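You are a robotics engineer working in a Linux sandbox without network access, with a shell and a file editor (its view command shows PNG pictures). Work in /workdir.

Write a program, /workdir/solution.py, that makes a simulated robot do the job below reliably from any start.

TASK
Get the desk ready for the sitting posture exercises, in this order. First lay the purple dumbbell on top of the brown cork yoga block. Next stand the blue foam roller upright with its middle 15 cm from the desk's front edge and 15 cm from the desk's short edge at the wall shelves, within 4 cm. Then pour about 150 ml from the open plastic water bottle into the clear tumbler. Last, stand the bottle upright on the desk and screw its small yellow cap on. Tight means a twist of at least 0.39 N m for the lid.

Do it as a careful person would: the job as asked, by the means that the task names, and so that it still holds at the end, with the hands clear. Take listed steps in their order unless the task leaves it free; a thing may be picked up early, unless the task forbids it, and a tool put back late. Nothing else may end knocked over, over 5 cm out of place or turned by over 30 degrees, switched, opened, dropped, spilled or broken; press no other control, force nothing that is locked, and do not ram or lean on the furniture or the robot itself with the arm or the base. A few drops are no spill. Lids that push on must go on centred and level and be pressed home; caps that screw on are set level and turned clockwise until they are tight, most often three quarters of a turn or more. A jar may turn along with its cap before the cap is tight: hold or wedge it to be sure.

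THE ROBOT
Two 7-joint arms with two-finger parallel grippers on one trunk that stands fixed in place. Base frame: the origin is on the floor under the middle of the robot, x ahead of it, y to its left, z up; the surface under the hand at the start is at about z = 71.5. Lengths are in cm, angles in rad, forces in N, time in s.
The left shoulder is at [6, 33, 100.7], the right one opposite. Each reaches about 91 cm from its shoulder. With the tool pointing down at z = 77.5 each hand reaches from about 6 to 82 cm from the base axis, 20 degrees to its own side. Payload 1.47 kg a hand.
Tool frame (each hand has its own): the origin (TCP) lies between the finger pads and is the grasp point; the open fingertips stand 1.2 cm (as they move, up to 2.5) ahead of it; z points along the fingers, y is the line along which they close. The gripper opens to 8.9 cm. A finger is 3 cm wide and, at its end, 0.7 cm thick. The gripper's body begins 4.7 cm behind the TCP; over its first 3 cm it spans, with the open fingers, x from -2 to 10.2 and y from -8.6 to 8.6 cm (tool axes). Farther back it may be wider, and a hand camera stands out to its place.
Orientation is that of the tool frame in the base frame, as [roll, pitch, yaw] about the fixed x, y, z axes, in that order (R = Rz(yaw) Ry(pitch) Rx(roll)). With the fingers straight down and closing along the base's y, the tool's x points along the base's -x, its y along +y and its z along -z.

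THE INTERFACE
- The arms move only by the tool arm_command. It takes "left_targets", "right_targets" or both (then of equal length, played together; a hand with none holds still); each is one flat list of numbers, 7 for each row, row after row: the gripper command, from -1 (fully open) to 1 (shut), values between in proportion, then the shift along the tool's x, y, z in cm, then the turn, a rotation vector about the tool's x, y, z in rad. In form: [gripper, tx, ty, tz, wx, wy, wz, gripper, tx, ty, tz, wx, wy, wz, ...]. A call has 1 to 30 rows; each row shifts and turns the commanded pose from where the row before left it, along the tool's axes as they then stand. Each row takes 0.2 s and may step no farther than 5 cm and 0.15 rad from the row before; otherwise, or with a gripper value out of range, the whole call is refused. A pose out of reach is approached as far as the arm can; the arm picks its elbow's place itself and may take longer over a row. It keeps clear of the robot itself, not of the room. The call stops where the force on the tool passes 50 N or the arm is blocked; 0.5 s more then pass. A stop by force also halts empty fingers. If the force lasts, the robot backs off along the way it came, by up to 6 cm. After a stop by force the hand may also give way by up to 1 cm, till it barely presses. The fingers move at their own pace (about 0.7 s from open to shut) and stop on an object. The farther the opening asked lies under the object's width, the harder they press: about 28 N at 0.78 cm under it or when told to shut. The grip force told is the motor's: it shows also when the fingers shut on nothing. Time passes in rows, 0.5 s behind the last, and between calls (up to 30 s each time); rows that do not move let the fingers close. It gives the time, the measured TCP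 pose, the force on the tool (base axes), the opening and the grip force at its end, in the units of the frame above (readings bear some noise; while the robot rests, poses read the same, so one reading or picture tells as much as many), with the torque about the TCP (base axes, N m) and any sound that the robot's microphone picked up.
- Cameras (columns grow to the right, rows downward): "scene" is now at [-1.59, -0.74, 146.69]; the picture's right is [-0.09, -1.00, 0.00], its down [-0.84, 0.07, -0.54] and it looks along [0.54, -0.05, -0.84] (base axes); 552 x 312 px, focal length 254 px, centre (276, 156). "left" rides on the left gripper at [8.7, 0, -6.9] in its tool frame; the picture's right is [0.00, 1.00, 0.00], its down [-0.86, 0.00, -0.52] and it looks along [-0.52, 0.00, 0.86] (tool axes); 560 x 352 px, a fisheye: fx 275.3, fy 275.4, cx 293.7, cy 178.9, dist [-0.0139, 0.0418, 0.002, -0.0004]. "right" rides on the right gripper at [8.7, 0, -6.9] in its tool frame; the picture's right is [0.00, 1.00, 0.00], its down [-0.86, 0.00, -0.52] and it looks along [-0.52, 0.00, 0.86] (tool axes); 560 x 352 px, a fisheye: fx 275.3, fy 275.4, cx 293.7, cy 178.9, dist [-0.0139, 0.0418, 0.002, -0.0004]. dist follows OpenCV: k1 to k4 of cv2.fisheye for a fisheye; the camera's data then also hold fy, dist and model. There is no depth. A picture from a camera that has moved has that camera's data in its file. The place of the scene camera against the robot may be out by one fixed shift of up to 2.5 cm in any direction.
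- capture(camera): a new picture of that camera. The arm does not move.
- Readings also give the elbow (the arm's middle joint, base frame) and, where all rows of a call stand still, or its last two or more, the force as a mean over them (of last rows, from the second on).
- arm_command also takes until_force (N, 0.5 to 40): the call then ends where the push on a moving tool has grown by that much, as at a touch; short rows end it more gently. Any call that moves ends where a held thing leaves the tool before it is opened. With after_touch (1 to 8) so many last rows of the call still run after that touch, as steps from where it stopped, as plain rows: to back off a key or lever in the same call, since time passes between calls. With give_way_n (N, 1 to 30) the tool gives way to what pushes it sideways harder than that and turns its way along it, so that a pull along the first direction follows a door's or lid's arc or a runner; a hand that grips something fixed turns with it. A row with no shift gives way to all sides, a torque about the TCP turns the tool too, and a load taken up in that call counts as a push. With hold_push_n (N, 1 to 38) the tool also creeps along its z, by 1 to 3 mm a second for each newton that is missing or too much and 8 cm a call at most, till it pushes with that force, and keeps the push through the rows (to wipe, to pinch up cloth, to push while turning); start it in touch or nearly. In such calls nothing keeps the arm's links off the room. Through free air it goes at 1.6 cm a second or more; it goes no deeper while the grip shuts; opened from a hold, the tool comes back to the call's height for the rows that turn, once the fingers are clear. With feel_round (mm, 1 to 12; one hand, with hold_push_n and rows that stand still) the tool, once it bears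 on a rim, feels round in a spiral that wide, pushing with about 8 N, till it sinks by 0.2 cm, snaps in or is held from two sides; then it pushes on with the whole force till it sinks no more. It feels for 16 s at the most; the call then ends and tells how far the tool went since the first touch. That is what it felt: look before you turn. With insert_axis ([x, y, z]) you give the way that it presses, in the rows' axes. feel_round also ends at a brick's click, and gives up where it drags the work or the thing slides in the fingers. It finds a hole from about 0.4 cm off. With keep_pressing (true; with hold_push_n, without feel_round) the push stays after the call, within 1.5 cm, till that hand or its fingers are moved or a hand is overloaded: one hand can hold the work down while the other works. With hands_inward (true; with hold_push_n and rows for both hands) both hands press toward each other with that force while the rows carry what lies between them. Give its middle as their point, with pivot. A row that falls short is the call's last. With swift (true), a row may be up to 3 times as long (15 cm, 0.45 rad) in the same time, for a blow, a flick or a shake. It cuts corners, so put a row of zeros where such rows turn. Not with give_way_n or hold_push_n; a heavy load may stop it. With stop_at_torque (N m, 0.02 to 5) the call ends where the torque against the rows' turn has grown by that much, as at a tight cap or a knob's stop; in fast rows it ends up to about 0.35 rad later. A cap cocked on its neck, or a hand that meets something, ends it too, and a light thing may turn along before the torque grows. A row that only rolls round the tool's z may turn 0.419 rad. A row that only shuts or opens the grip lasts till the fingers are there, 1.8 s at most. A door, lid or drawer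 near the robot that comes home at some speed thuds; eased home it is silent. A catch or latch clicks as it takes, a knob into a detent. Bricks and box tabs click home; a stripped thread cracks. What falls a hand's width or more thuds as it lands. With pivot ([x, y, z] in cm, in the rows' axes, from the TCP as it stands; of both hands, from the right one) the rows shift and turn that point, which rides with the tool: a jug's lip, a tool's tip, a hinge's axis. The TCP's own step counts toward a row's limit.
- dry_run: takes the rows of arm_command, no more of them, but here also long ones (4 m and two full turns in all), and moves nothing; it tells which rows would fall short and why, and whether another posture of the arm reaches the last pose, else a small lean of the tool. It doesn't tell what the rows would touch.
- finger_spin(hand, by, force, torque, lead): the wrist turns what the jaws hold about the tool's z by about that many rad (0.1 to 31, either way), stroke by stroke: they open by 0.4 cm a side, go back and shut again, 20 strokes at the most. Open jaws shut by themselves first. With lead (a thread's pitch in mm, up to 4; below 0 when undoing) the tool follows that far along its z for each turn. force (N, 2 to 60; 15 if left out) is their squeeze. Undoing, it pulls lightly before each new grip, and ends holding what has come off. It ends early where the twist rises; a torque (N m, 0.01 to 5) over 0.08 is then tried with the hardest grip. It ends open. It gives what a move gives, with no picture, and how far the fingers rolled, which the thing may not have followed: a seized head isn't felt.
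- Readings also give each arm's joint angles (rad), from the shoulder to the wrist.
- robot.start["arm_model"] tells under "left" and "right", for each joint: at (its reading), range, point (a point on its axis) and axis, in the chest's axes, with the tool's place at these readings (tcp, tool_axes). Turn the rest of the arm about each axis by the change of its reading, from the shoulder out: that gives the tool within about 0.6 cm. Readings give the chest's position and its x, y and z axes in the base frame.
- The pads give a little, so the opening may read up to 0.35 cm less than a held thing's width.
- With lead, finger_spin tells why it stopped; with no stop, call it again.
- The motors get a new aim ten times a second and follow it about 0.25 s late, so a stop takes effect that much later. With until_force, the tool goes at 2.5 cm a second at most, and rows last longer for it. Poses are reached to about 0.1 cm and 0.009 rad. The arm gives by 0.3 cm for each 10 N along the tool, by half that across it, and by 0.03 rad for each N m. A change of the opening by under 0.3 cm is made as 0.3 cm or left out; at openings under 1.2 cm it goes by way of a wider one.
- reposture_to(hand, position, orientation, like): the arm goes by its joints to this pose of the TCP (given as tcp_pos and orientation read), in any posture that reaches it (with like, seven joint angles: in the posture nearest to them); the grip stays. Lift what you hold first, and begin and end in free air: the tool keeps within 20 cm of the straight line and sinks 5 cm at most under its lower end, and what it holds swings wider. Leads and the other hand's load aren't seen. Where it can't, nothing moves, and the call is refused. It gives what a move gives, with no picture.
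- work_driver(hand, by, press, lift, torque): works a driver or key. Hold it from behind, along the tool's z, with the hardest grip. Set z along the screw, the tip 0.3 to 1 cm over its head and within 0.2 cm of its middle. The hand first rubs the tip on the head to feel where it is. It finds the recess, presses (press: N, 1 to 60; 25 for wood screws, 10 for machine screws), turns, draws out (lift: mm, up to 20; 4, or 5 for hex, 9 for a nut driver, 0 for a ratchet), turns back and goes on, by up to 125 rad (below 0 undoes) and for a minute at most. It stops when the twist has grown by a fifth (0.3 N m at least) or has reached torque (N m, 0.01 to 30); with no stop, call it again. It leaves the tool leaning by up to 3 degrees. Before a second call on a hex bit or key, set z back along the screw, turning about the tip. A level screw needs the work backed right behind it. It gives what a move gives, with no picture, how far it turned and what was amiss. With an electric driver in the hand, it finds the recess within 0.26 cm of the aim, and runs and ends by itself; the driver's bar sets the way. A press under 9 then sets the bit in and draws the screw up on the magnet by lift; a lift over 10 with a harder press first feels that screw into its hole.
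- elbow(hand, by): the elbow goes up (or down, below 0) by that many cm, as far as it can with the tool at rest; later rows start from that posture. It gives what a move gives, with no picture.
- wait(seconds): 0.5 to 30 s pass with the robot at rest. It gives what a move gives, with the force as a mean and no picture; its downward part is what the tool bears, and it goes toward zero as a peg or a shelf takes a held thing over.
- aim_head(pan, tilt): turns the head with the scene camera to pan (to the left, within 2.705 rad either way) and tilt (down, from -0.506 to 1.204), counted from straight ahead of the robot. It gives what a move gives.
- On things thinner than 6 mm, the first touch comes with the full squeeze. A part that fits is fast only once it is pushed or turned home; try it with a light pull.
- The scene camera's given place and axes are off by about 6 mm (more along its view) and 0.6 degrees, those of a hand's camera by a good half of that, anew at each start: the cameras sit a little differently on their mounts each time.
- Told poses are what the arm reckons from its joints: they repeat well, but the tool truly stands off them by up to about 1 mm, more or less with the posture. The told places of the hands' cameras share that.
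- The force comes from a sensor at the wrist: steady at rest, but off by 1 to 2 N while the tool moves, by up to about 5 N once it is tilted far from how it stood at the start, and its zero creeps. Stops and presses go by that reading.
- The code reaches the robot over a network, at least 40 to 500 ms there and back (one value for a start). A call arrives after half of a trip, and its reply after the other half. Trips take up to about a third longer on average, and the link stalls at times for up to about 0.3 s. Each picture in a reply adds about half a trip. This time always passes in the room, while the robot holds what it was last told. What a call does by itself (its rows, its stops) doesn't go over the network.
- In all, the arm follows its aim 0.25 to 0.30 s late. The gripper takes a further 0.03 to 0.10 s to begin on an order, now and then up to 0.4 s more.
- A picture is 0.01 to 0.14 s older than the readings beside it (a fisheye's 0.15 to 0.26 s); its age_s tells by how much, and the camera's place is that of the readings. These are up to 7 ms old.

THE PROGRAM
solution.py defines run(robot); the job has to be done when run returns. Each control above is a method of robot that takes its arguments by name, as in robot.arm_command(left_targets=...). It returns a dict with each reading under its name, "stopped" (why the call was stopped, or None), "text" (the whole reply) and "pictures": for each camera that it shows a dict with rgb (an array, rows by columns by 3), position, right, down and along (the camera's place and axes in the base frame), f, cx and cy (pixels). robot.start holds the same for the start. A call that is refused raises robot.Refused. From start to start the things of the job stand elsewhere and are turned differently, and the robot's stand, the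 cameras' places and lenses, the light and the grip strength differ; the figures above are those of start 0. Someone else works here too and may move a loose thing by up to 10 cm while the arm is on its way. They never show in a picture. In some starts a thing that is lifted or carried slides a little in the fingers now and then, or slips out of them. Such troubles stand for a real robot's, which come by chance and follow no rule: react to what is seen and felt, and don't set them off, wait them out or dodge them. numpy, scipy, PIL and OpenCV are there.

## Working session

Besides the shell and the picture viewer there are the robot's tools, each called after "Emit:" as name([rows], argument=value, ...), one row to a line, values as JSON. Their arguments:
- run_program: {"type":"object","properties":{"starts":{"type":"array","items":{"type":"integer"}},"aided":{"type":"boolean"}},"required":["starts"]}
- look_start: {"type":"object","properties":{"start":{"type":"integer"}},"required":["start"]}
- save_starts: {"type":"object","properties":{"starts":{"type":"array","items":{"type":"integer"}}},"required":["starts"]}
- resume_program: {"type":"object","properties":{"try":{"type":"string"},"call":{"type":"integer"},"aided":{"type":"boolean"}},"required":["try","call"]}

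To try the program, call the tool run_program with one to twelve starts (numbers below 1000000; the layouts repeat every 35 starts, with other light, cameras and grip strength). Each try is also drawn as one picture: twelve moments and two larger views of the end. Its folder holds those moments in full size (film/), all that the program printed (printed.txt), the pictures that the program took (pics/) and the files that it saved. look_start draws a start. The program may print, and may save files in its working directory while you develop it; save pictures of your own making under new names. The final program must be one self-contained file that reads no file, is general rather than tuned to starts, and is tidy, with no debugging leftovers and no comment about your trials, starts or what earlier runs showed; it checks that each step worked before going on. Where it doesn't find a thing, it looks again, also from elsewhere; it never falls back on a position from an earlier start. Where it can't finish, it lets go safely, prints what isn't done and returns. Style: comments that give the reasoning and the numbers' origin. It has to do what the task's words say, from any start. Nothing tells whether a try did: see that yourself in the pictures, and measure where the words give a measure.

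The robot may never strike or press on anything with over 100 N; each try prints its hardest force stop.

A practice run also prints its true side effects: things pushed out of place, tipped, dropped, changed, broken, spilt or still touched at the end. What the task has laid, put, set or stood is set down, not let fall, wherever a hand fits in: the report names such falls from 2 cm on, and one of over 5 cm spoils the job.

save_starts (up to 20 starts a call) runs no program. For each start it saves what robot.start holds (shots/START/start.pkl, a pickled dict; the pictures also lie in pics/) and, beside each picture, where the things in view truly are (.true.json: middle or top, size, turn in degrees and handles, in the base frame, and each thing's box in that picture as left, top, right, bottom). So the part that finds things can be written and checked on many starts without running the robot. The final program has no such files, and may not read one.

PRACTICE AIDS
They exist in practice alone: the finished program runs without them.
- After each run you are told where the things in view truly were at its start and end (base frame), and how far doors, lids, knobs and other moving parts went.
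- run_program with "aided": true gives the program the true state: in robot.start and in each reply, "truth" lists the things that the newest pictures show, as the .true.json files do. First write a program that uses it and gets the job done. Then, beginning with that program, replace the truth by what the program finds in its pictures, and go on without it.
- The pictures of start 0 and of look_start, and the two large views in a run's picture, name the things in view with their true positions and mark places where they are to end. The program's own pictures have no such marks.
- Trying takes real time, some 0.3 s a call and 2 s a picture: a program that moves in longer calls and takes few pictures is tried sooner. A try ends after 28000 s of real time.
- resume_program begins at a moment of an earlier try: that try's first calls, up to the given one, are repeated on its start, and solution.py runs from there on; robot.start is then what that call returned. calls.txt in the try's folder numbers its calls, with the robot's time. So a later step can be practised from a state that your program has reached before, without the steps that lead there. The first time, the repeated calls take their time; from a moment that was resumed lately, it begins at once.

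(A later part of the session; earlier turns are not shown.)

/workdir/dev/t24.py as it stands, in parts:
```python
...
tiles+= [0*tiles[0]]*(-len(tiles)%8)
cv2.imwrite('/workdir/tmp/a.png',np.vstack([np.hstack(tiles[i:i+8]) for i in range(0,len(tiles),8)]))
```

Emit:
run_program(starts=[2014,2015,2016,2017,2018,2019,2020,2021,2022,2023,2024,2025], aided=false)

```text
start 2014: the program ran to its end; ended at 495 s after 315 calls; force stops 0; side effects: none; picture: runs/036_start2014/film.png
truly, at the start (base frame, cm): dumbbell middle [32.0, -2.0, 74.1], turned 0.0 degrees; yoga block middle [72.4, 29.3, 75.2], turned -9.0 degrees; foam roller middle [36.1, 13.6, 86.5], turned 177.0 degrees; desk top [61.5, -35.0, 71.5], turned -90.0 degrees; water bottle middle [39.1, -12.0, 82.1], turned -40.0 degrees; tumbler middle [28.0, -32.7, 76.1], turned -171.0 degrees; start key middle [50.7, -24.5, 75.1], slid to -0.0 (shut 0.0, open 0.2); timer dial middle [52.4, -16.6, 75.9], turned to 0.0 degrees (shut 0.0, open 270.0); stretch timer middle [52.0, -20.0, 73.3], turned -90.0 degrees; hourglass middle [63.5, -30.5, 77.7], turned -90.0 degrees; massage ball middle [56.0, 7.0, 75.2], turned -90.0 degrees; massage ball middle [56.0, -1.0, 75.2], turned -90.0 degrees
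truly, at the end (base frame, cm): dumbbell middle [72.3, 28.9, 81.6], turned -11.0 degrees; yoga block middle [72.4, 29.3, 75.2], turned -9.0 degrees; foam roller middle [34.4, 25.3, 86.5], turned 176.0 degrees; desk top [61.5, -35.0, 71.5], turned -90.0 degrees; water bottle middle [41.9, -15.8, 82.1], turned -2.0 degrees; tumbler middle [28.0, -32.7, 76.1], turned -171.0 degrees; lid middle [41.9, -15.8, 92.5], turned 4.0 degrees; massage ball middle [56.0, -1.0, 75.2], turned -90.0 degrees; timer dial middle [52.4, -16.6, 75.9], turned to 0.0 degrees (shut 0.0, open 270.0); massage ball middle [56.0, 7.0, 75.2], turned -90.0 degrees; ball tray middle [56.0, 3.0, 73.0], turned -90.0 degrees; stretch timer middle [52.0, -20.0, 73.3], turned -90.0 degrees; start key middle [50.7, -24.5, 75.1], slid to -0.0 (shut 0.0, open 0.2); hourglass middle [63.5, -30.5, 77.7], turned -90.0 degrees; resistance tube grip middle [64.8, 9.6, 72.8], turned -90.0 degrees; resistance tube middle [73.8, -4.3, 72.1]
truly, parts that move: start key slides from 0 (shut) to 2 (open) mm: -0 at the start, -0 to -0 on the way, -0 at the end; timer dial turns from 0 (shut) to 270 (open) degrees: 0 at the start, 0 to 0 on the way, 0 at the end; spray bottle trigger turns from 0 (shut) to 20 (open) degrees: -0 at the start, -0 to -0 on the way, -0 at the end
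lay_dumbbell: stopped in row 5 (left hand): the held thing left the tool; the commanded pose is now the measured one; trying again
lay_dumbbell: stopped in row 5 (left hand): the held thing left the tool; the commanded pose is now the measured one; trying again
The job is done, with about 148 ml in the tumbler.

start 2015: the program ran to its end; ended at 646 s after 409 calls; force stops 0; side effects: none; picture: runs/036_start2015/film.png
truly, at the start (base frame, cm): dumbbell middle [37.0, -2.0, 74.1], turned 0.0 degrees; yoga block middle [56.2, 30.8, 75.2], turned -84.0 degrees; foam roller middle [39.3, 15.4, 86.5], turned -92.0 degrees; desk top [66.5, -35.0, 71.5], turned -90.0 degrees; water bottle middle [36.3, -17.3, 82.1], turned 1.0 degrees; tumbler middle [30.8, -27.0, 76.1], turned 74.0 degrees
truly, at the end (base frame, cm): dumbbell middle [55.8, 30.7, 81.6], turned 98.0 degrees; yoga block middle [56.2, 30.8, 75.2], turned -84.0 degrees; foam roller middle [38.8, 23.6, 86.5], turned -85.0 degrees; desk top [66.5, -35.0, 71.5], turned -90.0 degrees; water bottle middle [44.6, -17.4, 82.1], turned 51.0 degrees; tumbler middle [30.8, -27.0, 76.1], turned 74.0 degrees; lid middle [44.6, -17.4, 92.5], turned -7.0 degrees; timer dial middle [57.5, -16.5, 75.9], turned to 0.0 degrees (shut 0.0, open 270.0); massage ball middle [62.5, -1.1, 75.2], turned -89.0 degrees; stretch timer middle [57.0, -20.0, 73.3], turned -90.0 degrees; start key middle [55.7, -24.5, 75.1], slid to -0.0 (shut 0.0, open 0.2); massage ball middle [61.6, 7.0, 75.2], turned -89.0 degrees; ball tray middle [63.3, 2.9, 73.0], turned -88.0 degrees; hourglass middle [68.5, -30.5, 77.7], turned -90.0 degrees; resistance tube grip middle [70.0, 9.6, 72.8], turned -89.0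 degrees; resistance tube middle [78.8, -4.3, 72.1]
truly, parts that move: timer dial turns from 0 (shut) to 270 (open) degrees: 0 at the start, 0 to 0 on the way, 0 at the end; start key slides from 0 (shut) to 2 (open) mm: -0 at the start, -0 to -0 on the way, -0 at the end
lay_dumbbell: stopped in row 8 (left hand): the held thing left the tool; the commanded pose is now the measured one; trying again
stand_roller: the hand does not bear the roller; trying again
screw_cap_on: the cap is not in sight; trying again
The job is done, with about 147 ml in the tumbler.

start 2016: the program ran to its end; ended at 319 s after 216 calls; force stops 0; side effects: none; picture: runs/036_start2016/film.png
truly, at the start (base frame, cm): dumbbell middle [42.0, 3.0, 74.1], turned 0.0 degrees; yoga block middle [85.1, 36.1, 75.2], turned 157.0 degrees; foam roller middle [40.1, 20.8, 86.5], turned -136.0 degrees; desk top [71.5, -30.0, 71.5], turned -90.0 degrees; water bottle middle [35.1, -20.4, 82.1], turned 35.0 degrees; tumbler middle [44.7, -36.5, 76.1], turned 30.0 degrees; start key middle [60.7, -19.5, 75.1], slid to -0.0 (shut 0.0, open 0.2); massage ball middle [66.0, 12.0, 75.2], turned -90.0 degrees; massage ball middle [66.0, 4.0, 75.2], turned -90.0 degrees; lid middle [34.0, -5.0, 72.1], turned -90.0 degrees; timer dial middle [62.5, -11.5, 75.9], turned to 0.0 degrees (shut 0.0, open 270.0); stretch timer middle [62.0, -15.0, 73.3], turned -90.0 degrees; ball tray middle [66.0, 8.0, 73.0], turned -90.0 degrees; hourglass middle [73.5, -25.5, 77.7], turned -90.0 degrees
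truly, at the end (base frame, cm): dumbbell middle [85.7, 35.2, 81.6], turned -30.0 degrees; yoga block middle [85.1, 36.1, 75.2], turned 157.0 degrees; foam roller middle [43.8, 30.2, 86.5], turned -133.0 degrees; desk top [71.5, -30.0, 71.5], turned -90.0 degrees; water bottle middle [48.3, -15.9, 82.1], turned 83.0 degrees; tumbler middle [44.7, -36.5, 76.1], turned 30.0 degrees; lid middle [48.3, -15.9, 92.5], turned 8.0 degrees; timer dial middle [62.5, -11.5, 75.9], turned to 0.0 degrees (shut 0.0, open 270.0); start key middle [60.7, -19.5, 75.1], slid to -0.0 (shut 0.0, open 0.2); stretch timer middle [62.0, -15.0, 73.3], turned -90.0 degrees; massage ball middle [66.0, 4.0, 75.2], turned -90.0 degrees; hourglass middle [73.5, -25.5, 77.7], turned -90.0 degrees; ball tray middle [66.0, 8.0, 73.0], turned -90.0 degrees; massage ball middle [66.0, 12.0, 75.2], turned -90.0 degrees
truly, parts that move: start key slides from 0 (shut) to 2 (open) mm: -0 at the start, -0 to -0 on the way, -0 at the end; timer dial turns from 0 (shut) to 270 (open) degrees: 0 at the start, 0 to 0 on the way, 0 at the end; left pedal turns from 0 (shut) to 360 (open) degrees: -0 at the start, -0 to -0 on the way, -0 at the end
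The job is done, with about 140 ml in the tumbler.

start 2017: the program ran to its end; ended at 382 s after 206 calls; force stops 0; side effects: none; picture: runs/036_start2017/film.png
truly, at the start (base frame, cm): dumbbell middle [34.6, 1.9, 74.1], turned 5.0 degrees; yoga block middle [67.9, 32.9, 75.2], turned -30.0 degrees; foam roller middle [38.9, 22.4, 86.5], turned -126.0 degrees; desk top [66.5, -30.0, 71.5], turned -90.0 degrees; water bottle middle [43.7, -11.2, 82.1], turned -171.0 degrees; tumbler middle [36.9, -27.7, 76.1], turned 162.0 degrees; hourglass middle [68.5, -25.5, 77.7], turned -90.0 degrees; start key middle [55.7, -19.5, 75.1], slid to -0.0 (shut 0.0, open 0.2); timer dial middle [57.5, -11.6, 75.9], turned to 0.0 degrees (shut 0.0, open 270.0); stretch timer middle [57.0, -15.0, 73.3], turned -90.0 degrees; face cloth middle [66.1, -47.1, 71.8], its own corners [[50.6, -31.3, 71.8], [50.3, -61.5, 71.8], [80.7, -62.3, 71.8], [80.9, -32.1, 71.8]], 100% lying open; massage ball middle [61.0, 12.0, 75.2], turned -90.0 degrees; lid middle [29.0, -5.0, 72.1], turned -90.0 degrees; massage ball middle [61.0, 4.0, 75.2], turned -90.0 degrees
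truly, at the end (base frame, cm): dumbbell middle [67.5, 32.3, 81.6], turned 151.0 degrees; yoga block middle [67.9, 32.9, 75.2], turned -30.0 degrees; foam roller middle [38.7, 29.6, 86.5], turned -124.0 degrees; desk top [66.5, -30.0, 71.5], turned -90.0 degrees; water bottle middle [45.9, -11.4, 82.1], turned -124.0 degrees; tumbler middle [36.9, -27.7, 76.1], turned 162.0 degrees; lid middle [45.9, -11.4, 92.5], turned -22.0 degrees; timer dial middle [57.5, -11.6, 75.9], turned to 0.0 degrees (shut 0.0, open 270.0); start key middle [55.7, -19.5, 75.1], slid to -0.0 (shut 0.0, open 0.2); stretch timer middle [57.0, -15.0, 73.3], turned -90.0 degrees; massage ball middle [61.0, 4.0, 75.2], turned -90.0 degrees; massage ball middle [61.0, 12.0, 75.2], turned -90.0 degrees; ball tray middle [61.0, 8.0, 73.0], turned -90.0 degrees; hourglass middle [68.5, -25.5, 77.7], turned -90.0 degrees; resistance tube grip middle [69.8, 14.6, 72.8], turned -90.0 degrees; resistance tube middle [78.8, 0.7, 72.1]
truly, parts that move: start key slides from 0 (shut) to 2 (open) mm: -0 at the start, -0 to -0 on the way, -0 at the end; timer dial turns from 0 (shut) to 270 (open) degrees: 0 at the start, 0 to 0 on the way, 0 at the end
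The job is done, with about 155 ml in the tumbler.

start 2018: the program ran to its end; ended at 351 s after 223 calls; force stops 0; side effects: none; picture: runs/036_start2018/film.png
truly, at the start (base frame, cm): dumbbell middle [32.0, -2.0, 74.1], turned 0.0 degrees; yoga block middle [60.3, 30.1, 75.2], turned 129.0 degrees; foam roller middle [29.6, 14.1, 86.5], turned -65.0 degrees; desk top [61.5, -35.0, 71.5], turned -90.0 degrees; water bottle middle [41.2, -21.2, 82.1], turned 31.0 degrees; tumbler middle [25.8, -23.3, 76.1], turned -25.0 degrees; start key middle [50.7, -24.5, 75.1], slid to -0.0 (shut 0.0, open 0.2); hourglass middle [63.5, -30.5, 77.7], turned -90.0 degrees; timer dial middle [52.5, -16.5, 75.9], turned to 0.0 degrees (shut 0.0, open 270.0); stretch timer middle [52.0, -20.0, 73.3], turned -90.0 degrees; massage ball middle [56.0, 7.0, 75.2], turned -90.0 degrees; massage ball middle [56.0, -1.0, 75.2], turned -90.0 degrees; ball tray middle [56.0, 3.0, 73.0], turned -90.0 degrees
truly, at the end (base frame, cm): dumbbell middle [60.0, 29.4, 81.6], turned 131.0 degrees; yoga block middle [60.3, 30.1, 75.2], turned 129.0 degrees; foam roller middle [34.2, 24.9, 86.5], turned -67.0 degrees; desk top [61.5, -35.0, 71.5], turned -90.0 degrees; water bottle middle [39.6, -22.7, 82.1], turned 30.0 degrees; tumbler middle [25.8, -23.3, 76.1], turned -25.0 degrees; lid middle [39.6, -22.7, 92.5], turned -3.0 degrees; timer dial middle [52.5, -16.5, 75.9], turned to 0.0 degrees (shut 0.0, open 270.0); start key middle [50.7, -24.5, 75.1], slid to -0.0 (shut 0.0, open 0.2); stretch timer middle [52.0, -20.0, 73.3], turned -90.0 degrees; massage ball middle [56.0, -1.0, 75.2], turned -90.0 degrees; hourglass middle [63.5, -30.5, 77.7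], turned -90.0 degrees; massage ball middle [56.0, 7.0, 75.2], turned -90.0 degrees; ball tray middle [56.0, 3.0, 73.0], turned -90.0 degrees; resistance tube middle [73.8, -4.3, 72.1]; resistance tube grip middle [64.8, 9.6, 72.8], turned -90.0 degrees
truly, parts that move: start key slides from 0 (shut) to 2 (open) mm: -0 at the start, -0 to -0 on the way, -0 at the end; timer dial turns from 0 (shut) to 270 (open) degrees: 0 at the start, 0 to 0 on the way, 0 at the end; spray bottle trigger turns from 0 (shut) to 20 (open) degrees: -0 at the start, -0 to -0 on the way, -0 at the end
The job is done, with about 148 ml in the tumbler.

start 2019: the program ran to its end; ended at 314 s after 206 calls; force stops 0; side effects: none; picture: runs/036_start2019/film.png
truly, at the start (base frame, cm): dumbbell middle [42.0, 3.0, 74.1], turned 0.0 degrees; yoga block middle [83.4, 36.1, 75.2], turned -52.0 degrees; foam roller middle [47.9, 18.8, 86.5], turned -101.0 degrees; desk top [71.5, -30.0, 71.5], turned -90.0 degrees; water bottle middle [33.2, -13.8, 82.1], turned 38.0 degrees; tumbler middle [33.5, -27.1, 76.1], turned -138.0 degrees; lid middle [34.0, -5.0, 72.1], turned -90.0 degrees; start key middle [60.7, -19.5, 75.1], slid to -0.0 (shut 0.0, open 0.2); timer dial middle [62.4, -11.6, 75.9], turned to 0.0 degrees (shut 0.0, open 270.0); stretch timer middle [62.0, -15.0, 73.3], turned -90.0 degrees
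truly, at the end (base frame, cm): dumbbell middle [83.4, 36.0, 81.6], turned -54.0 degrees; yoga block middle [83.4, 36.1, 75.2], turned -52.0 degrees; foam roller middle [44.0, 30.1, 86.5], turned -101.0 degrees; desk top [71.5, -30.0, 71.5], turned -90.0 degrees; water bottle middle [50.4, -14.7, 82.1], turned 34.0 degrees; tumbler middle [33.5, -27.1, 76.1], turned -138.0 degrees; lid middle [50.4, -14.7, 92.5], turned -16.0 degrees; timer dial middle [62.4, -11.6, 75.9], turned to 0.0 degrees (shut 0.0, open 270.0); start key middle [60.7, -19.5, 75.1], slid to -0.0 (shut 0.0, open 0.2); stretch timer middle [62.0, -15.0, 73.3], turned -90.0 degrees; massage ball middle [66.0, 4.0, 75.2], turned -90.0 degrees; massage ball middle [66.0, 12.0, 75.2], turned -90.0 degrees; ball tray middle [66.0, 8.0, 73.0], turned -90.0 degrees; hourglass middle [73.5, -25.5, 77.7], turned -90.0 degrees; resistance tube grip middle [74.8, 14.6, 72.8], turned -90.0 degrees
truly, parts that move: start key slides from 0 (shut) to 2 (open) mm: -0 at the start, -0 to -0 on the way, -0 at the end; timer dial turns from 0 (shut) to 270 (open) degrees: 0 at the start, 0 to 0 on the way, 0 at the end
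The job is done, with about 153 ml in the tumbler.

start 2020: the program ran to its end; ended at 434 s after 299 calls; force stops 0; side effects: none; picture: runs/036_start2020/film.png
truly, at the start (base frame, cm): dumbbell middle [37.0, 3.0, 74.1], turned 0.0 degrees; yoga block middle [73.4, 36.1, 75.2], turned -41.0 degrees; foam roller middle [35.3, 18.0, 86.5], turned -48.0 degrees; desk top [66.5, -30.0, 71.5], turned -90.0 degrees; water bottle middle [42.3, -9.9, 82.1], turned 65.0 degrees; tumbler middle [34.6, -33.4, 76.1], turned 175.0 degrees; hourglass middle [68.5, -25.5, 77.7], turned -90.0 degrees; start key middle [55.7, -19.5, 75.1], slid to -0.0 (shut 0.0, open 0.2); timer dial middle [57.5, -11.6, 75.9], turned to 0.0 degrees (shut 0.0, open 270.0); stretch timer middle [57.0, -15.0, 73.3], turned -90.0 degrees; face cloth middle [66.1, -47.1, 71.8], its own corners [[50.6, -31.3, 71.8], [50.3, -61.5, 71.8], [80.7, -62.3, 71.8], [80.9, -32.1, 71.8]], 100% lying open
truly, at the end (base frame, cm): dumbbell middle [73.5, 36.3, 81.6], turned -42.0 degrees; yoga block middle [73.4, 36.1, 75.2], turned -41.0 degrees; foam roller middle [39.8, 29.4, 86.5], turned -51.0 degrees; desk top [66.5, -30.0, 71.5], turned -90.0 degrees; water bottle middle [46.3, -14.5, 82.1], turned 114.0 degrees; tumbler middle [34.6, -33.4, 76.1], turned 175.0 degrees; lid middle [46.3, -14.5, 92.5], turned 6.0 degrees; timer dial middle [57.5, -11.6, 75.9], turned to 0.0 degrees (shut 0.0, open 270.0); start key middle [55.7, -19.5, 75.1], slid to -0.0 (shut 0.0, open 0.2); stretch timer middle [57.0, -15.0, 73.3], turned -90.0 degrees; massage ball middle [61.0, 4.0, 75.2], turned -90.0 degrees; hourglass middle [68.5, -25.5, 77.7], turned -90.0 degrees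; ball tray middle [61.0, 8.0, 73.0], turned -90.0 degrees; massage ball middle [61.0, 12.0, 75.2], turned -90.0 degrees; resistance tube grip middle [69.8, 14.6, 72.8], turned -90.0 degrees; resistance tube middle [78.8, 0.7, 72.1]
truly, parts that move: start key slides from 0 (shut) to 2 (open) mm: -0 at the start, -0 to -0 on the way, -0 at the end; timer dial turns from 0 (shut) to 270 (open) degrees: 0 at the start, 0 to 0 on the way, 0 at the end; left pedal turns from 0 (shut) to 360 (open) degrees: -0 at the start, -0 to -0 on the way, -0 at the end
stand_roller: the hand does not bear the roller; trying again
stand_roller: the hand does not bear the roller; trying again
The job is done, with about 148 ml in the tumbler.

start 2021: the program ran to its end; ended at 312 s after 221 calls; force stops 0; side effects: none; picture: runs/036_start2021/film.png
truly, at the start (base frame, cm): dumbbell middle [45.0, 2.5, 74.1], turned 1.0 degrees; yoga block middle [60.2, 34.6, 75.2], turned 89.0 degrees; foam roller middle [34.5, 15.7, 86.5], turned 180.0 degrees; desk top [71.5, -30.0, 71.5], turned -90.0 degrees; water bottle middle [36.7, -17.9, 82.1], turned -12.0 degrees; tumbler middle [42.8, -33.1, 76.1], turned -171.0 degrees; start key middle [60.7, -19.5, 75.1], slid to -0.0 (shut 0.0, open 0.2); lid middle [34.0, -5.0, 72.1], turned -90.0 degrees; timer dial middle [62.5, -11.5, 75.9], turned to 0.0 degrees (shut 0.0, open 270.0); hourglass middle [73.5, -25.5, 77.7], turned -90.0 degrees; stretch timer middle [62.0, -15.0, 73.3], turned -90.0 degrees
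truly, at the end (base frame, cm): dumbbell middle [60.2, 34.7, 81.6], turned 87.0 degrees; yoga block middle [60.2, 34.6, 75.2], turned 89.0 degrees; foam roller middle [43.8, 30.5, 86.5], turned 179.0 degrees; desk top [71.5, -30.0, 71.5], turned -90.0 degrees; water bottle middle [50.5, -20.7, 82.1], turned 42.0 degrees; tumbler middle [42.8, -33.1, 76.1], turned -171.0 degrees; lid middle [50.5, -20.7, 92.5], turned 46.0 degrees; timer dial middle [62.5, -11.5, 75.9], turned to 0.0 degrees (shut 0.0, open 270.0); start key middle [60.7, -19.5, 75.1], slid to -0.0 (shut 0.0, open 0.2); stretch timer middle [62.0, -15.0, 73.3], turned -90.0 degrees; massage ball middle [66.0, 4.0, 75.2], turned -90.0 degrees; massage ball middle [66.0, 12.0, 75.2], turned -90.0 degrees; ball tray middle [66.0, 8.0, 73.0], turned -90.0 degrees; hourglass middle [73.5, -25.5, 77.7], turned -90.0 degrees; resistance tube grip middle [74.8, 14.6, 72.8], turned -90.0 degrees; resistance tube middle [83.8, 0.7, 72.1]
truly, parts that move: start key slides from 0 (shut) to 2 (open) mm: -0 at the start, -0 to -0 on the way, -0 at the end; timer dial turns from 0 (shut) to 270 (open) degrees: 0 at the start, 0 to 0 on the way, 0 at the end
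The job is done, with about 147 ml in the tumbler.

start 2022: the program ran to its end; ended at 1417 s after 789 calls; force stops 0; side effects: dumbbell tipped; picture: runs/036_start2022/film.png
truly, at the start (base frame, cm): dumbbell middle [37.0, 3.0, 74.1], turned 0.0 degrees; yoga block middle [74.6, 36.0, 75.2], turned 38.0 degrees; foam roller middle [39.1, 16.6, 86.5], turned -115.0 degrees; desk top [66.5, -30.0, 71.5], turned -90.0 degrees; water bottle middle [38.1, -11.1, 82.1], turned -95.0 degrees; tumbler middle [28.4, -34.1, 76.1], turned 150.0 degrees; start key middle [55.7, -19.5, 75.1], slid to -0.0 (shut 0.0, open 0.2); timer dial middle [57.4, -11.6, 75.9], turned to 0.0 degrees (shut 0.0, open 270.0); stretch timer middle [57.0, -15.0, 73.3], turned -90.0 degrees; lid middle [29.0, -5.0, 72.1], turned -90.0 degrees; hourglass middle [68.5, -25.5, 77.7], turned -90.0 degrees
truly, at the end (base frame, cm): dumbbell middle [74.7, 36.2, 81.6], turned -140.0 degrees; yoga block middle [74.6, 36.0, 75.2], turned 38.0 degrees; foam roller middle [38.7, 29.7, 86.5], turned -116.0 degrees; desk top [66.5, -30.0, 71.5], turned -90.0 degrees; water bottle middle [37.5, -20.3, 82.1], turned -107.0 degrees; tumbler middle [28.4, -34.1, 76.1], turned 150.0 degrees; lid middle [37.5, -20.3, 92.5], turned 9.0 degrees; timer dial middle [57.4, -11.6, 75.9], turned to 0.0 degrees (shut 0.0, open 270.0); stretch timer middle [57.0, -15.0, 73.3], turned -90.0 degrees; hourglass middle [68.5, -25.5, 77.7], turned -90.0 degrees; massage ball middle [61.0, 4.0, 75.2], turned -90.0 degrees; ball tray middle [61.0, 8.0, 73.0], turned -90.0 degrees; massage ball middle [61.0, 12.0, 75.2], turned -90.0 degrees
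truly, parts that move: start key slides from 0 (shut) to 2 (open) mm: -0 at the start, -0 to -0 on the way, -0 at the end; timer dial turns from 0 (shut) to 270 (open) degrees: 0 at the start, 0 to 0 on the way, 0 at the end; left pedal turns from 0 (shut) to 360 (open) degrees: -0 at the start, -0 to -0 on the way, -0 at the end
lay_dumbbell: stopped in row 5 (left hand): the held thing left the tool; the commanded pose is now the measured one; trying again
lay_dumbbell: no clear way on for the right arm; trying again
lay_dumbbell: no clear way on for the left arm; trying again
lay_dumbbell: no clear way on for the left arm; trying again
lay_dumbbell: no clear way on for the left arm; trying again
The job is done, with about 148 ml in the tumbler.

start 2023: the program ran to its end; ended at 367 s after 208 calls; force stops 0; side effects: none; picture: runs/036_start2023/film.png
truly, at the start (base frame, cm): dumbbell middle [33.2, 14.0, 74.1], turned -146.0 degrees; yoga block middle [73.5, 42.0, 75.2], turned -9.0 degrees; foam roller middle [32.5, 41.4, 86.5], turned 28.0 degrees; desk top [66.5, -25.0, 71.5], turned -90.0 degrees; water bottle middle [40.3, -3.9, 82.1], turned 64.0 degrees; tumbler middle [39.6, -26.0, 76.1], turned 55.0 degrees; start key middle [55.7, -14.5, 75.1], slid to -0.0 (shut 0.0, open 0.2); hourglass middle [68.5, -20.5, 77.7], turned -90.0 degrees; massage ball middle [61.0, 17.0, 75.2], turned -90.0 degrees
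truly, at the end (base frame, cm): dumbbell middle [73.8, 42.2, 81.6], turned -9.0 degrees; yoga block middle [73.5, 42.0, 75.2], turned -9.0 degrees; foam roller middle [39.3, 35.4, 86.5], turned 28.0 degrees; desk top [66.5, -25.0, 71.5], turned -90.0 degrees; water bottle middle [45.8, -13.4, 82.1], turned 97.0 degrees; tumbler middle [39.6, -26.0, 76.1], turned 55.0 degrees; lid middle [45.8, -13.4, 92.5], turned 2.0 degrees; timer dial middle [57.5, -6.5, 75.9], turned to 0.0 degrees (shut 0.0, open 270.0); start key middle [55.7, -14.5, 75.1], slid to -0.0 (shut 0.0, open 0.2); stretch timer middle [57.0, -10.0, 73.3], turned -90.0 degrees; massage ball middle [61.0, 9.0, 75.2], turned -90.0 degrees; hourglass middle [68.5, -20.5, 77.7], turned -90.0 degrees; ball tray middle [61.0, 13.0, 73.0], turned -90.0 degrees; massage ball middle [61.0, 17.0, 75.2], turned -90.0 degrees
truly, parts that move: start key slides from 0 (shut) to 2 (open) mm: -0 at the start, -0 to -0 on the way, -0 at the end; timer dial turns from 0 (shut) to 270 (open) degrees: 0 at the start, 0 to 0 on the way, 0 at the end; left pedal turns from 0 (shut) to 360 (open) degrees: -0 at the start, -0 to -0 on the way, -0 at the end; counter reset key slides from 0 (shut) to 2 (open) mm: -0 at the start, -0 to -0 on the way, -0 at the end; spray bottle trigger turns from 0 (shut) to 20 (open) degrees: -0 at the start, -0 to -0 on the way, -0 at the end
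The job is done, with about 143 ml in the tumbler.

start 2024: the program ran to its end; ended at 376 s after 251 calls; force stops 0; side effects: none; picture: runs/036_start2024/film.png
truly, at the start (base frame, cm): dumbbell middle [52.2, -21.6, 74.1], turned 90.0 degrees; yoga block middle [75.6, 30.5, 75.2], turned -123.0 degrees; foam roller middle [36.7, 14.6, 86.5], turned 146.0 degrees; desk top [71.5, -35.0, 71.5], turned -90.0 degrees; water bottle middle [45.6, -4.7, 82.1], turned 55.0 degrees; tumbler middle [34.6, -44.8, 76.1], turned 61.0 degrees; lid middle [34.0, -10.0, 72.1], turned -90.0 degrees; start key middle [60.7, -24.5, 75.1], slid to -0.0 (shut 0.0, open 0.2); timer dial middle [62.4, -16.6, 75.9], turned to 0.0 degrees (shut 0.0, open 270.0); stretch timer middle [62.0, -20.0, 73.3], turned -90.0 degrees; massage ball middle [66.0, 7.0, 75.2], turned -90.0 degrees; massage ball middle [66.0, -1.0, 75.2], turned -90.0 degrees; ball tray middle [66.0, 3.0, 73.0], turned -90.0 degrees; hourglass middle [73.5, -30.5, 77.7], turned -90.0 degrees
truly, at the end (base frame, cm): dumbbell middle [75.8, 30.0, 81.6], turned 56.0 degrees; yoga block middle [75.6, 30.5, 75.2], turned -123.0 degrees; foam roller middle [43.8, 25.3, 86.5], turned 156.0 degrees; desk top [71.5, -35.0, 71.5], turned -90.0 degrees; water bottle middle [49.8, -18.9, 82.1], turned 93.0 degrees; tumbler middle [34.6, -44.8, 76.1], turned 61.0 degrees; lid middle [49.8, -18.9, 92.5], turned -4.0 degrees; timer dial middle [62.4, -16.6, 75.9], turned to 0.0 degrees (shut 0.0, open 270.0); massage ball middle [66.0, -1.0, 75.2], turned -90.0 degrees; massage ball middle [66.0, 7.0, 75.2], turned -90.0 degrees; stretch timer middle [62.0, -20.0, 73.3], turned -90.0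 degrees; start key middle [60.7, -24.5, 75.1], slid to -0.0 (shut 0.0, open 0.2); ball tray middle [66.0, 3.0, 73.0], turned -90.0 degrees; hourglass middle [73.5, -30.5, 77.7], turned -90.0 degrees; resistance tube grip middle [74.8, 9.6, 72.8], turned -90.0 degrees; resistance tube middle [83.8, -4.3, 72.1]
truly, parts that move: start key slides from 0 (shut) to 2 (open) mm: -0 at the start, -0 to -0 on the way, -0 at the end; timer dial turns from 0 (shut) to 270 (open) degrees: 0 at the start, 0 to 0 on the way, 0 at the end; spray bottle trigger turns from 0 (shut) to 20 (open) degrees: -0 at the start, -0 to -0 on the way, -0 at the end; left pedal turns from 0 (shut) to 360 (open) degrees: -0 at the start, -0 to -0 on the way, -0 at the end
The job is done, with about 155 ml in the tumbler.

start 2025: the program ran to its end; ended at 386 s after 202 calls; force stops 0; side effects: none; picture: runs/036_start2025/film.png
truly, at the start (base frame, cm): dumbbell middle [41.4, -3.9, 74.1], turned -160.0 degrees; yoga block middle [62.0, 26.0, 75.2], turned -90.0 degrees; foam roller middle [45.7, 14.9, 86.5], turned -102.0 degrees; desk top [66.5, -35.0, 71.5], turned -90.0 degrees; water bottle middle [43.9, -21.8, 82.1], turned 21.0 degrees; tumbler middle [28.5, -22.6, 76.1], turned 153.0 degrees; start key middle [55.7, -24.5, 75.1], slid to -0.0 (shut 0.0, open 0.2); timer dial middle [57.4, -16.6, 75.9], turned to 0.0 degrees (shut 0.0, open 270.0); massage ball middle [61.0, 7.0, 75.2], turned -90.0 degrees; massage ball middle [61.0, -1.0, 75.2], turned -90.0 degrees; stretch timer middle [57.0, -20.0, 73.3], turned -90.0 degrees; ball tray middle [61.0, 3.0, 73.0], turned -90.0 degrees; hourglass middle [68.5, -30.5, 77.7], turned -90.0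 degrees
truly, at the end (base frame, cm): dumbbell middle [62.1, 26.8, 81.6], turned -92.0 degrees; yoga block middle [62.0, 26.0, 75.2], turned -90.0 degrees; foam roller middle [38.6, 26.3, 86.5], turned -90.0 degrees; desk top [66.5, -35.0, 71.5], turned -90.0 degrees; water bottle middle [43.0, -23.5, 82.1], turned 20.0 degrees; tumbler middle [28.5, -22.6, 76.1], turned 153.0 degrees; lid middle [43.0, -23.5, 92.5], turned -5.0 degrees; start key middle [55.7, -24.5, 75.1], slid to -0.0 (shut 0.0, open 0.2); timer dial middle [57.4, -16.6, 75.9], turned to 0.0 degrees (shut 0.0, open 270.0); stretch timer middle [57.0, -20.0, 73.3], turned -90.0 degrees; massage ball middle [61.0, -1.0, 75.2], turned -90.0 degrees; hourglass middle [68.5, -30.5, 77.7], turned -90.0 degrees; ball tray middle [61.0, 3.0, 73.0], turned -90.0 degrees; massage ball middle [61.0, 7.0, 75.2], turned -90.0 degrees
truly, parts that move: start key slides from 0 (shut) to 2 (open) mm: -0 at the start, -0 to -0 on the way, -0 at the end; timer dial turns from 0 (shut) to 270 (open) degrees: 0 at the start, 0 to 0 on the way, 0 at the end
The job is done, with about 150 ml in the tumbler.
```

View /workdir/runs/036_start2022/film.png

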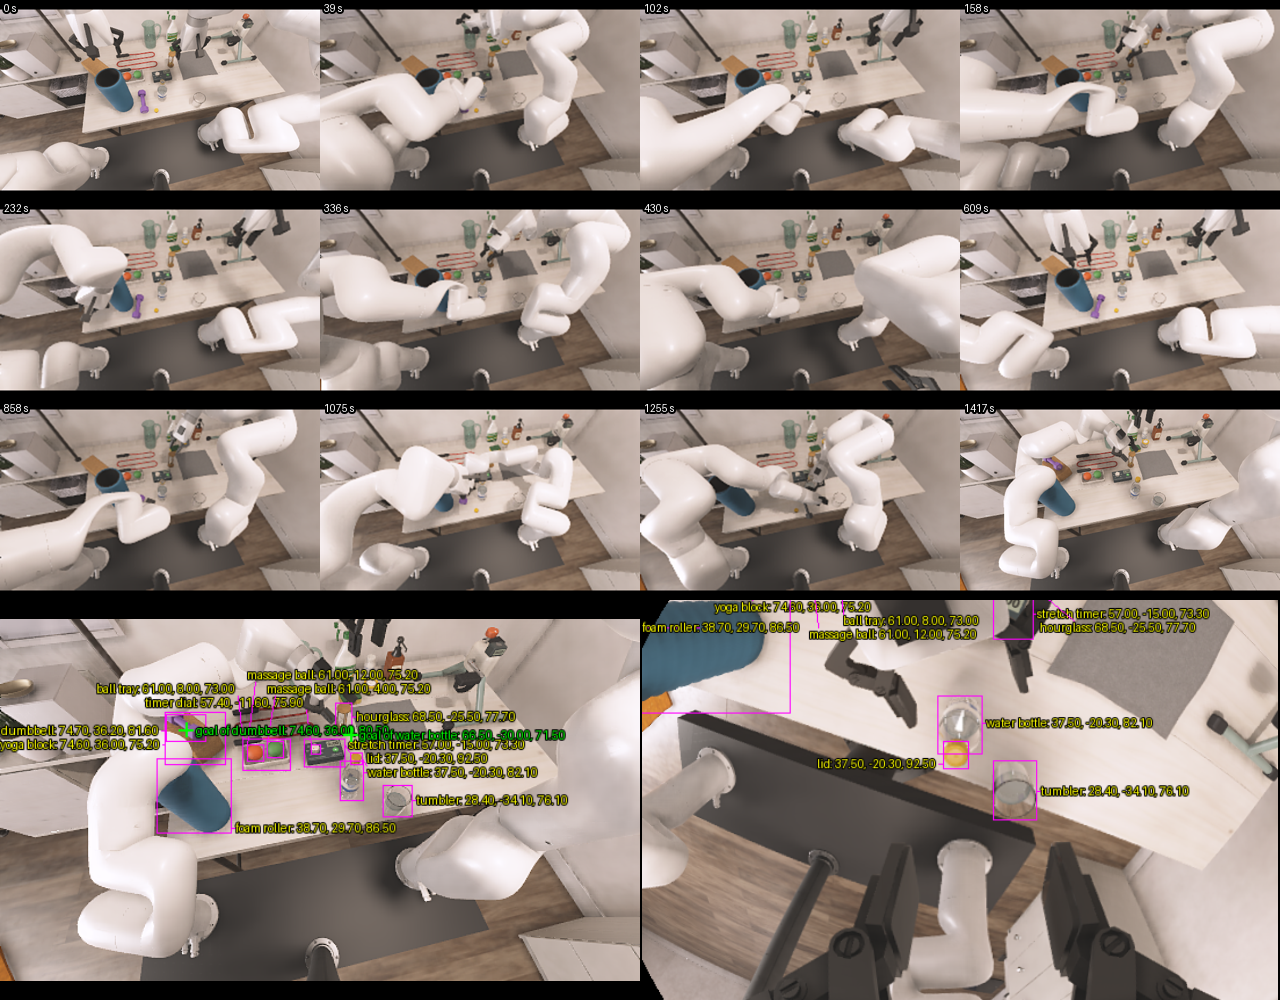

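```bash
cd /workdir; python3 - <<'EOF'
import itertools
L=[l.split() for l in open('runs/036_start2022/calls.txt')]
out=[]
for k,g in itertools.groupby(L,key=lambda l:l[3]):
    g=list(g); out.append(f"{g[0][0]}@{float(g[0][1]):.0f}{k[0]}{len(g) if len(g)>1 else ''}")
print(' '.join(out)[:4200])
EOF
ls runs/036_start2022/pics | grep png | tr '\n' ' ' | sed 's/.png//g; s/_left/L/g; s/_right/R/g'
```

```text
1@2a 2@2c 3@5a 4@5c 5@6a 6@7c 7@9a 8@9c 9@11a 10@12c 11@17r2 13@18c 14@24r7 21@35a 22@35c 23@38a 24@38c 25@39a2 27@43c 28@44w 29@45a7 36@53c 37@55a2 39@63c 40@66a 41@66c 42@68a 43@68c 44@74a 45@74c 46@77a 47@77c 48@82r4 52@87c 53@102r6 59@111a 60@111c 61@113a 62@114c 63@115a2 65@118c 66@119w 67@121a5 72@127w 73@128a 74@129w 75@131a 76@132w 77@134a3 80@138c 81@140a 82@142r 83@142c 84@158r2 86@160a 87@160c 88@163a 89@163c 90@164a2 92@168c 93@169w 94@170a5 99@176w 100@177a 101@178w 102@179a 103@180w 104@183a3 107@187c 108@189a 109@192r 110@192c 111@204r5 116@212a 117@212c 118@216a 119@216c 120@218a 121@219c 122@222a 123@222c 124@224a 125@225c 126@227a 127@227c 128@232r2 130@234c 131@249r5 136@256a 137@256c 138@259a 139@259c 140@260a2 142@263c 143@265w 144@266a5 149@272w 150@274a 151@275w 152@276a 153@278w 154@280a3 157@284c 158@286a 159@288r 160@288c 161@302r5 166@310a 167@310c 168@313a 169@313c 170@314a2 172@318c 173@319w 174@320a5 179@325w 180@327a 181@328w 182@329a 183@330w 184@333a3 187@336c 188@338a 189@341r 190@341c 191@356r5 196@363a 197@363c 198@367r3 201@371a 202@371c 203@373a 204@373c 205@380a 206@380c 207@382a 208@382c 209@384a 210@384c 211@391r2 213@393c 214@408r5 219@418a 220@418c 221@420a 222@421c 223@422a2 225@426c 226@427w 227@428a5 232@433w 233@435a 234@436w 235@438a 236@439w 237@442a3 240@446c 241@448a 242@450r 243@450c 244@466r4 248@472a 249@472c 250@475a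 251@475c 252@476a2 254@480c 255@481w 256@482a5 261@488w 262@490a 263@491w 264@492a 265@494w 266@496a 267@497w 268@498a3 271@502c 272@504a 273@506r 274@506c 275@520r2 277@524a 278@524c 279@527a 280@527c 281@528a2 283@532c 284@533w 285@534a5 290@541w 291@542a 292@543w 293@544a 294@545w 295@548a3 298@552c 299@554a 300@557r 301@557c 302@572r8 310@586a 311@586c 312@589r6 318@598a 319@598c 320@601a 321@601c 322@604r3 325@609a 326@609c 327@611a 328@611c 329@614a 330@614c 331@620r3 334@622c 335@637r5 340@646a 341@646c 342@651a 343@651c 344@654a 345@654c 346@660a 347@660c 348@662a 349@663c 350@665a 351@665c 352@670r3 355@674c 356@690r6 362@698a 363@699c 364@701a 365@701c 366@703a2 368@706c 369@708w 370@709a5 375@714w 376@716a 377@717w 378@718a 379@719w 380@721a 381@722w 382@724a3 385@728c 386@730a 387@732r 388@732c 389@747r4 393@754a 394@754c 395@756a 396@756c 397@758a2 399@761c 400@762w 401@764a5 406@769w 407@771a 408@772w 409@773a 410@774w 411@777a3 414@780c 415@782a 416@785r 417@785c 418@802r5 423@810a 424@810c 425@813a 426@813c 427@814a2 429@818c 430@819w 431@820a5 436@826w 437@828a 438@829w 439@831a 440@832w 441@834a3 444@838c 445@840a 446@842r 447@842c 448@858r5 453@868a 454@868c 455@870a 456@871c 457@872a2 459@875c 460@877w 461@878a5 466@883w 467@885a 468@886w 469@887a 470@888w 471@890a 472@891w 473@894a3 476@897c 477@900a 478@902r 479@902c 480@920r14 494@943a 495@944c 496@946a 497@946c 498@948a2 500@951c 501@952w 502@954a5 507@959w 508@960a 509@961w 510@962a 511@963w 512@966a3 515@970c 516@972a 517@974r5 522@980c 523@997r7 530@1009a 531@1009c 532@1011a 533@1011c 534@1012a2 536@1016c 537@1017w 538@1018a5 543@1025w 544@1026a 545@1028w 546@1029a 547@1030w 548@1033a3 551@1037c 552@1039a 553@1042r4 557@1046c 558@1063r4 562@1069a 563@1069c 564@1071a 565@1071c 566@1072a2 568@1076c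 569@1077w 570@1078a5 575@1083w 576@1085a 577@1086w 578@1088a 579@1090w 580@1092a3 583@1096c 584@1098a 585@1104r6 591@1115a 592@1115c 593@1118a 594@1118c 595@1120a2 597@1123c 598@1124w 599@1126a5 604@1132w 605@1136a 606@1137w 607@1142a 608@1143w 609@1143c 610@1146a3 613@1150c 614@1152a 615@1152c 616@1158r8 624@1170a 625@1170c 626@1172a 627@1172c 628@1173a2 630@1177c 631@1178w 632@1179a2 634@1182w 635@1183a 636@1184w 637@1186a 638@1187w 639@1189a 640@1190w 641@1191a 642@1192w 643@1196a3 646@1199c 647@1201a 648@1220r10 658@1235c 659@1236a 660@1236c 661@1238a 662@1238c 663@1239a2 665@1244c 666@1248a 667@1248c 668@1249w 669@1251a 670@1251c 671@1252a 672@1252c 673@1254w 674@1254c 675@1255a 676@1255c2 678@1257a 679@1257c2 681@1259a 682@1259c2 684@1260a 685@1260c2 687@1263a 688@1263c2 690@1266a 691@1266c3 694@1268a 695@1268c 696@1269a 697@1270c 698@1270a 699@1270c 700@1271a 701@1271c 702@1272a 703@1272c 704@1273a 705@1273c 706@1274a 707@1274c 708@1275a 709@1275c 710@1276a 711@1276c 712@1277a 713
000L 000R 000_scene 002R 004R 007L 009L 011L 015L 027L 029L 033L 044L 048L 050L 052L 055R 057R 063L 073L 075L 079L 097L 100L 105L 107L 111L 128L 131L 139R 142R 144R 146L 148L 150L 154L 162L 164L 168L 184L 187L 195L 197L 200L 217L 220L 228L 233R 235R 238L 240L 242L 245L 253L 255L 258L 274L 277L 284L 286L 289L 307L 310L 315L 317L 320L 336L 339L 350L 358R 360R 366L 368L 370L 374L 382L 384R 386R 388L 390L 392L 396L 405L 407L 410L 428L 431L 437L 439L 442L 458L 461L 469L 471L 474L 489L 492L 500L 502L 505L 522L 525L 542R 544R 547R 563R 570L 579R 581R 584R 600R 606L 612R 614R 618R 633R 642L 644L 647L 660R 664L 666R 676L 678L 681L 698L 710L 712R 714R 717R 719R 722R 724R 726L 729R 730L 732R 733L 735R 736L 738R 739L 741R 742L 744R 745L 746L 748L 750L 752L 754L 756L 758L 760L 762L 764L 766L 768L 770L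 772L 774L 776L 778L 781L 782L 783L 786R 788R 792R 805L 807L 810L 812L 815L 818R 820R 823R 828R 838R 842L 844R 
```

```bash
cd /workdir; cat > dev/cap.py <<'EOF'
"""pictures of an unaided run by call number"""
import glob,json,cv2,numpy as np
def caps(run):
    L=[l.split() for l in open(f'/workdir/runs/{run}/calls.txt')]
    ids=[(int(l[0]),float(l[1])) for l in L if l[3]=='capture']
    fs=[f for f in sorted(glob.glob(f'/workdir/runs/{run}/pics/*.png'),key=lambda f:int(f.split('/')[-1].split('_')[0])) if '/000_' not in f]
    assert len(fs)==len(ids),(len(fs),len(ids))
    return {i:(f,t) for (i,t),f in zip(ids,fs)}
EOF
python3 - <<'EOF'
import sys; sys.path.insert(0,'dev')
from cap import *
C=caps('036_start2022'); ims=[]
for i in (13,52,83,110,130,160,190,213,243,274,301,334,355,388,417,447,479,522,557,583):
    f,t=C[i]; im=cv2.imread(f)[60:300,170:420].copy(); im=cv2.resize(im,None,fx=1.2,fy=1.2); cv2.putText(im,f'{i} {t:.0f}s',(3,16),0,0.55,(0,255,255),2); ims.append(im)
cv2.imwrite('tmp/a.png',np.vstack([np.hstack(ims[i:i+5]) for i in range(0,20,5)]))
print(open(C[13][0].replace('.png','.json')).read())
EOF
```

```text
{"position": [18.24, -1.57, 86.92], "right": [0.4717, 0.6424, 0.6041], "down": [0.6402, -0.7205, 0.2663], "along": [0.6063, 0.2612, -0.7511], "f": 275.3, "cx": 293.7, "cy": 178.9, "fy": 275.4, "dist": [-0.0139, 0.0418, 0.002, -0.0004], "model": "fisheye", "age_s": 0.179}
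```

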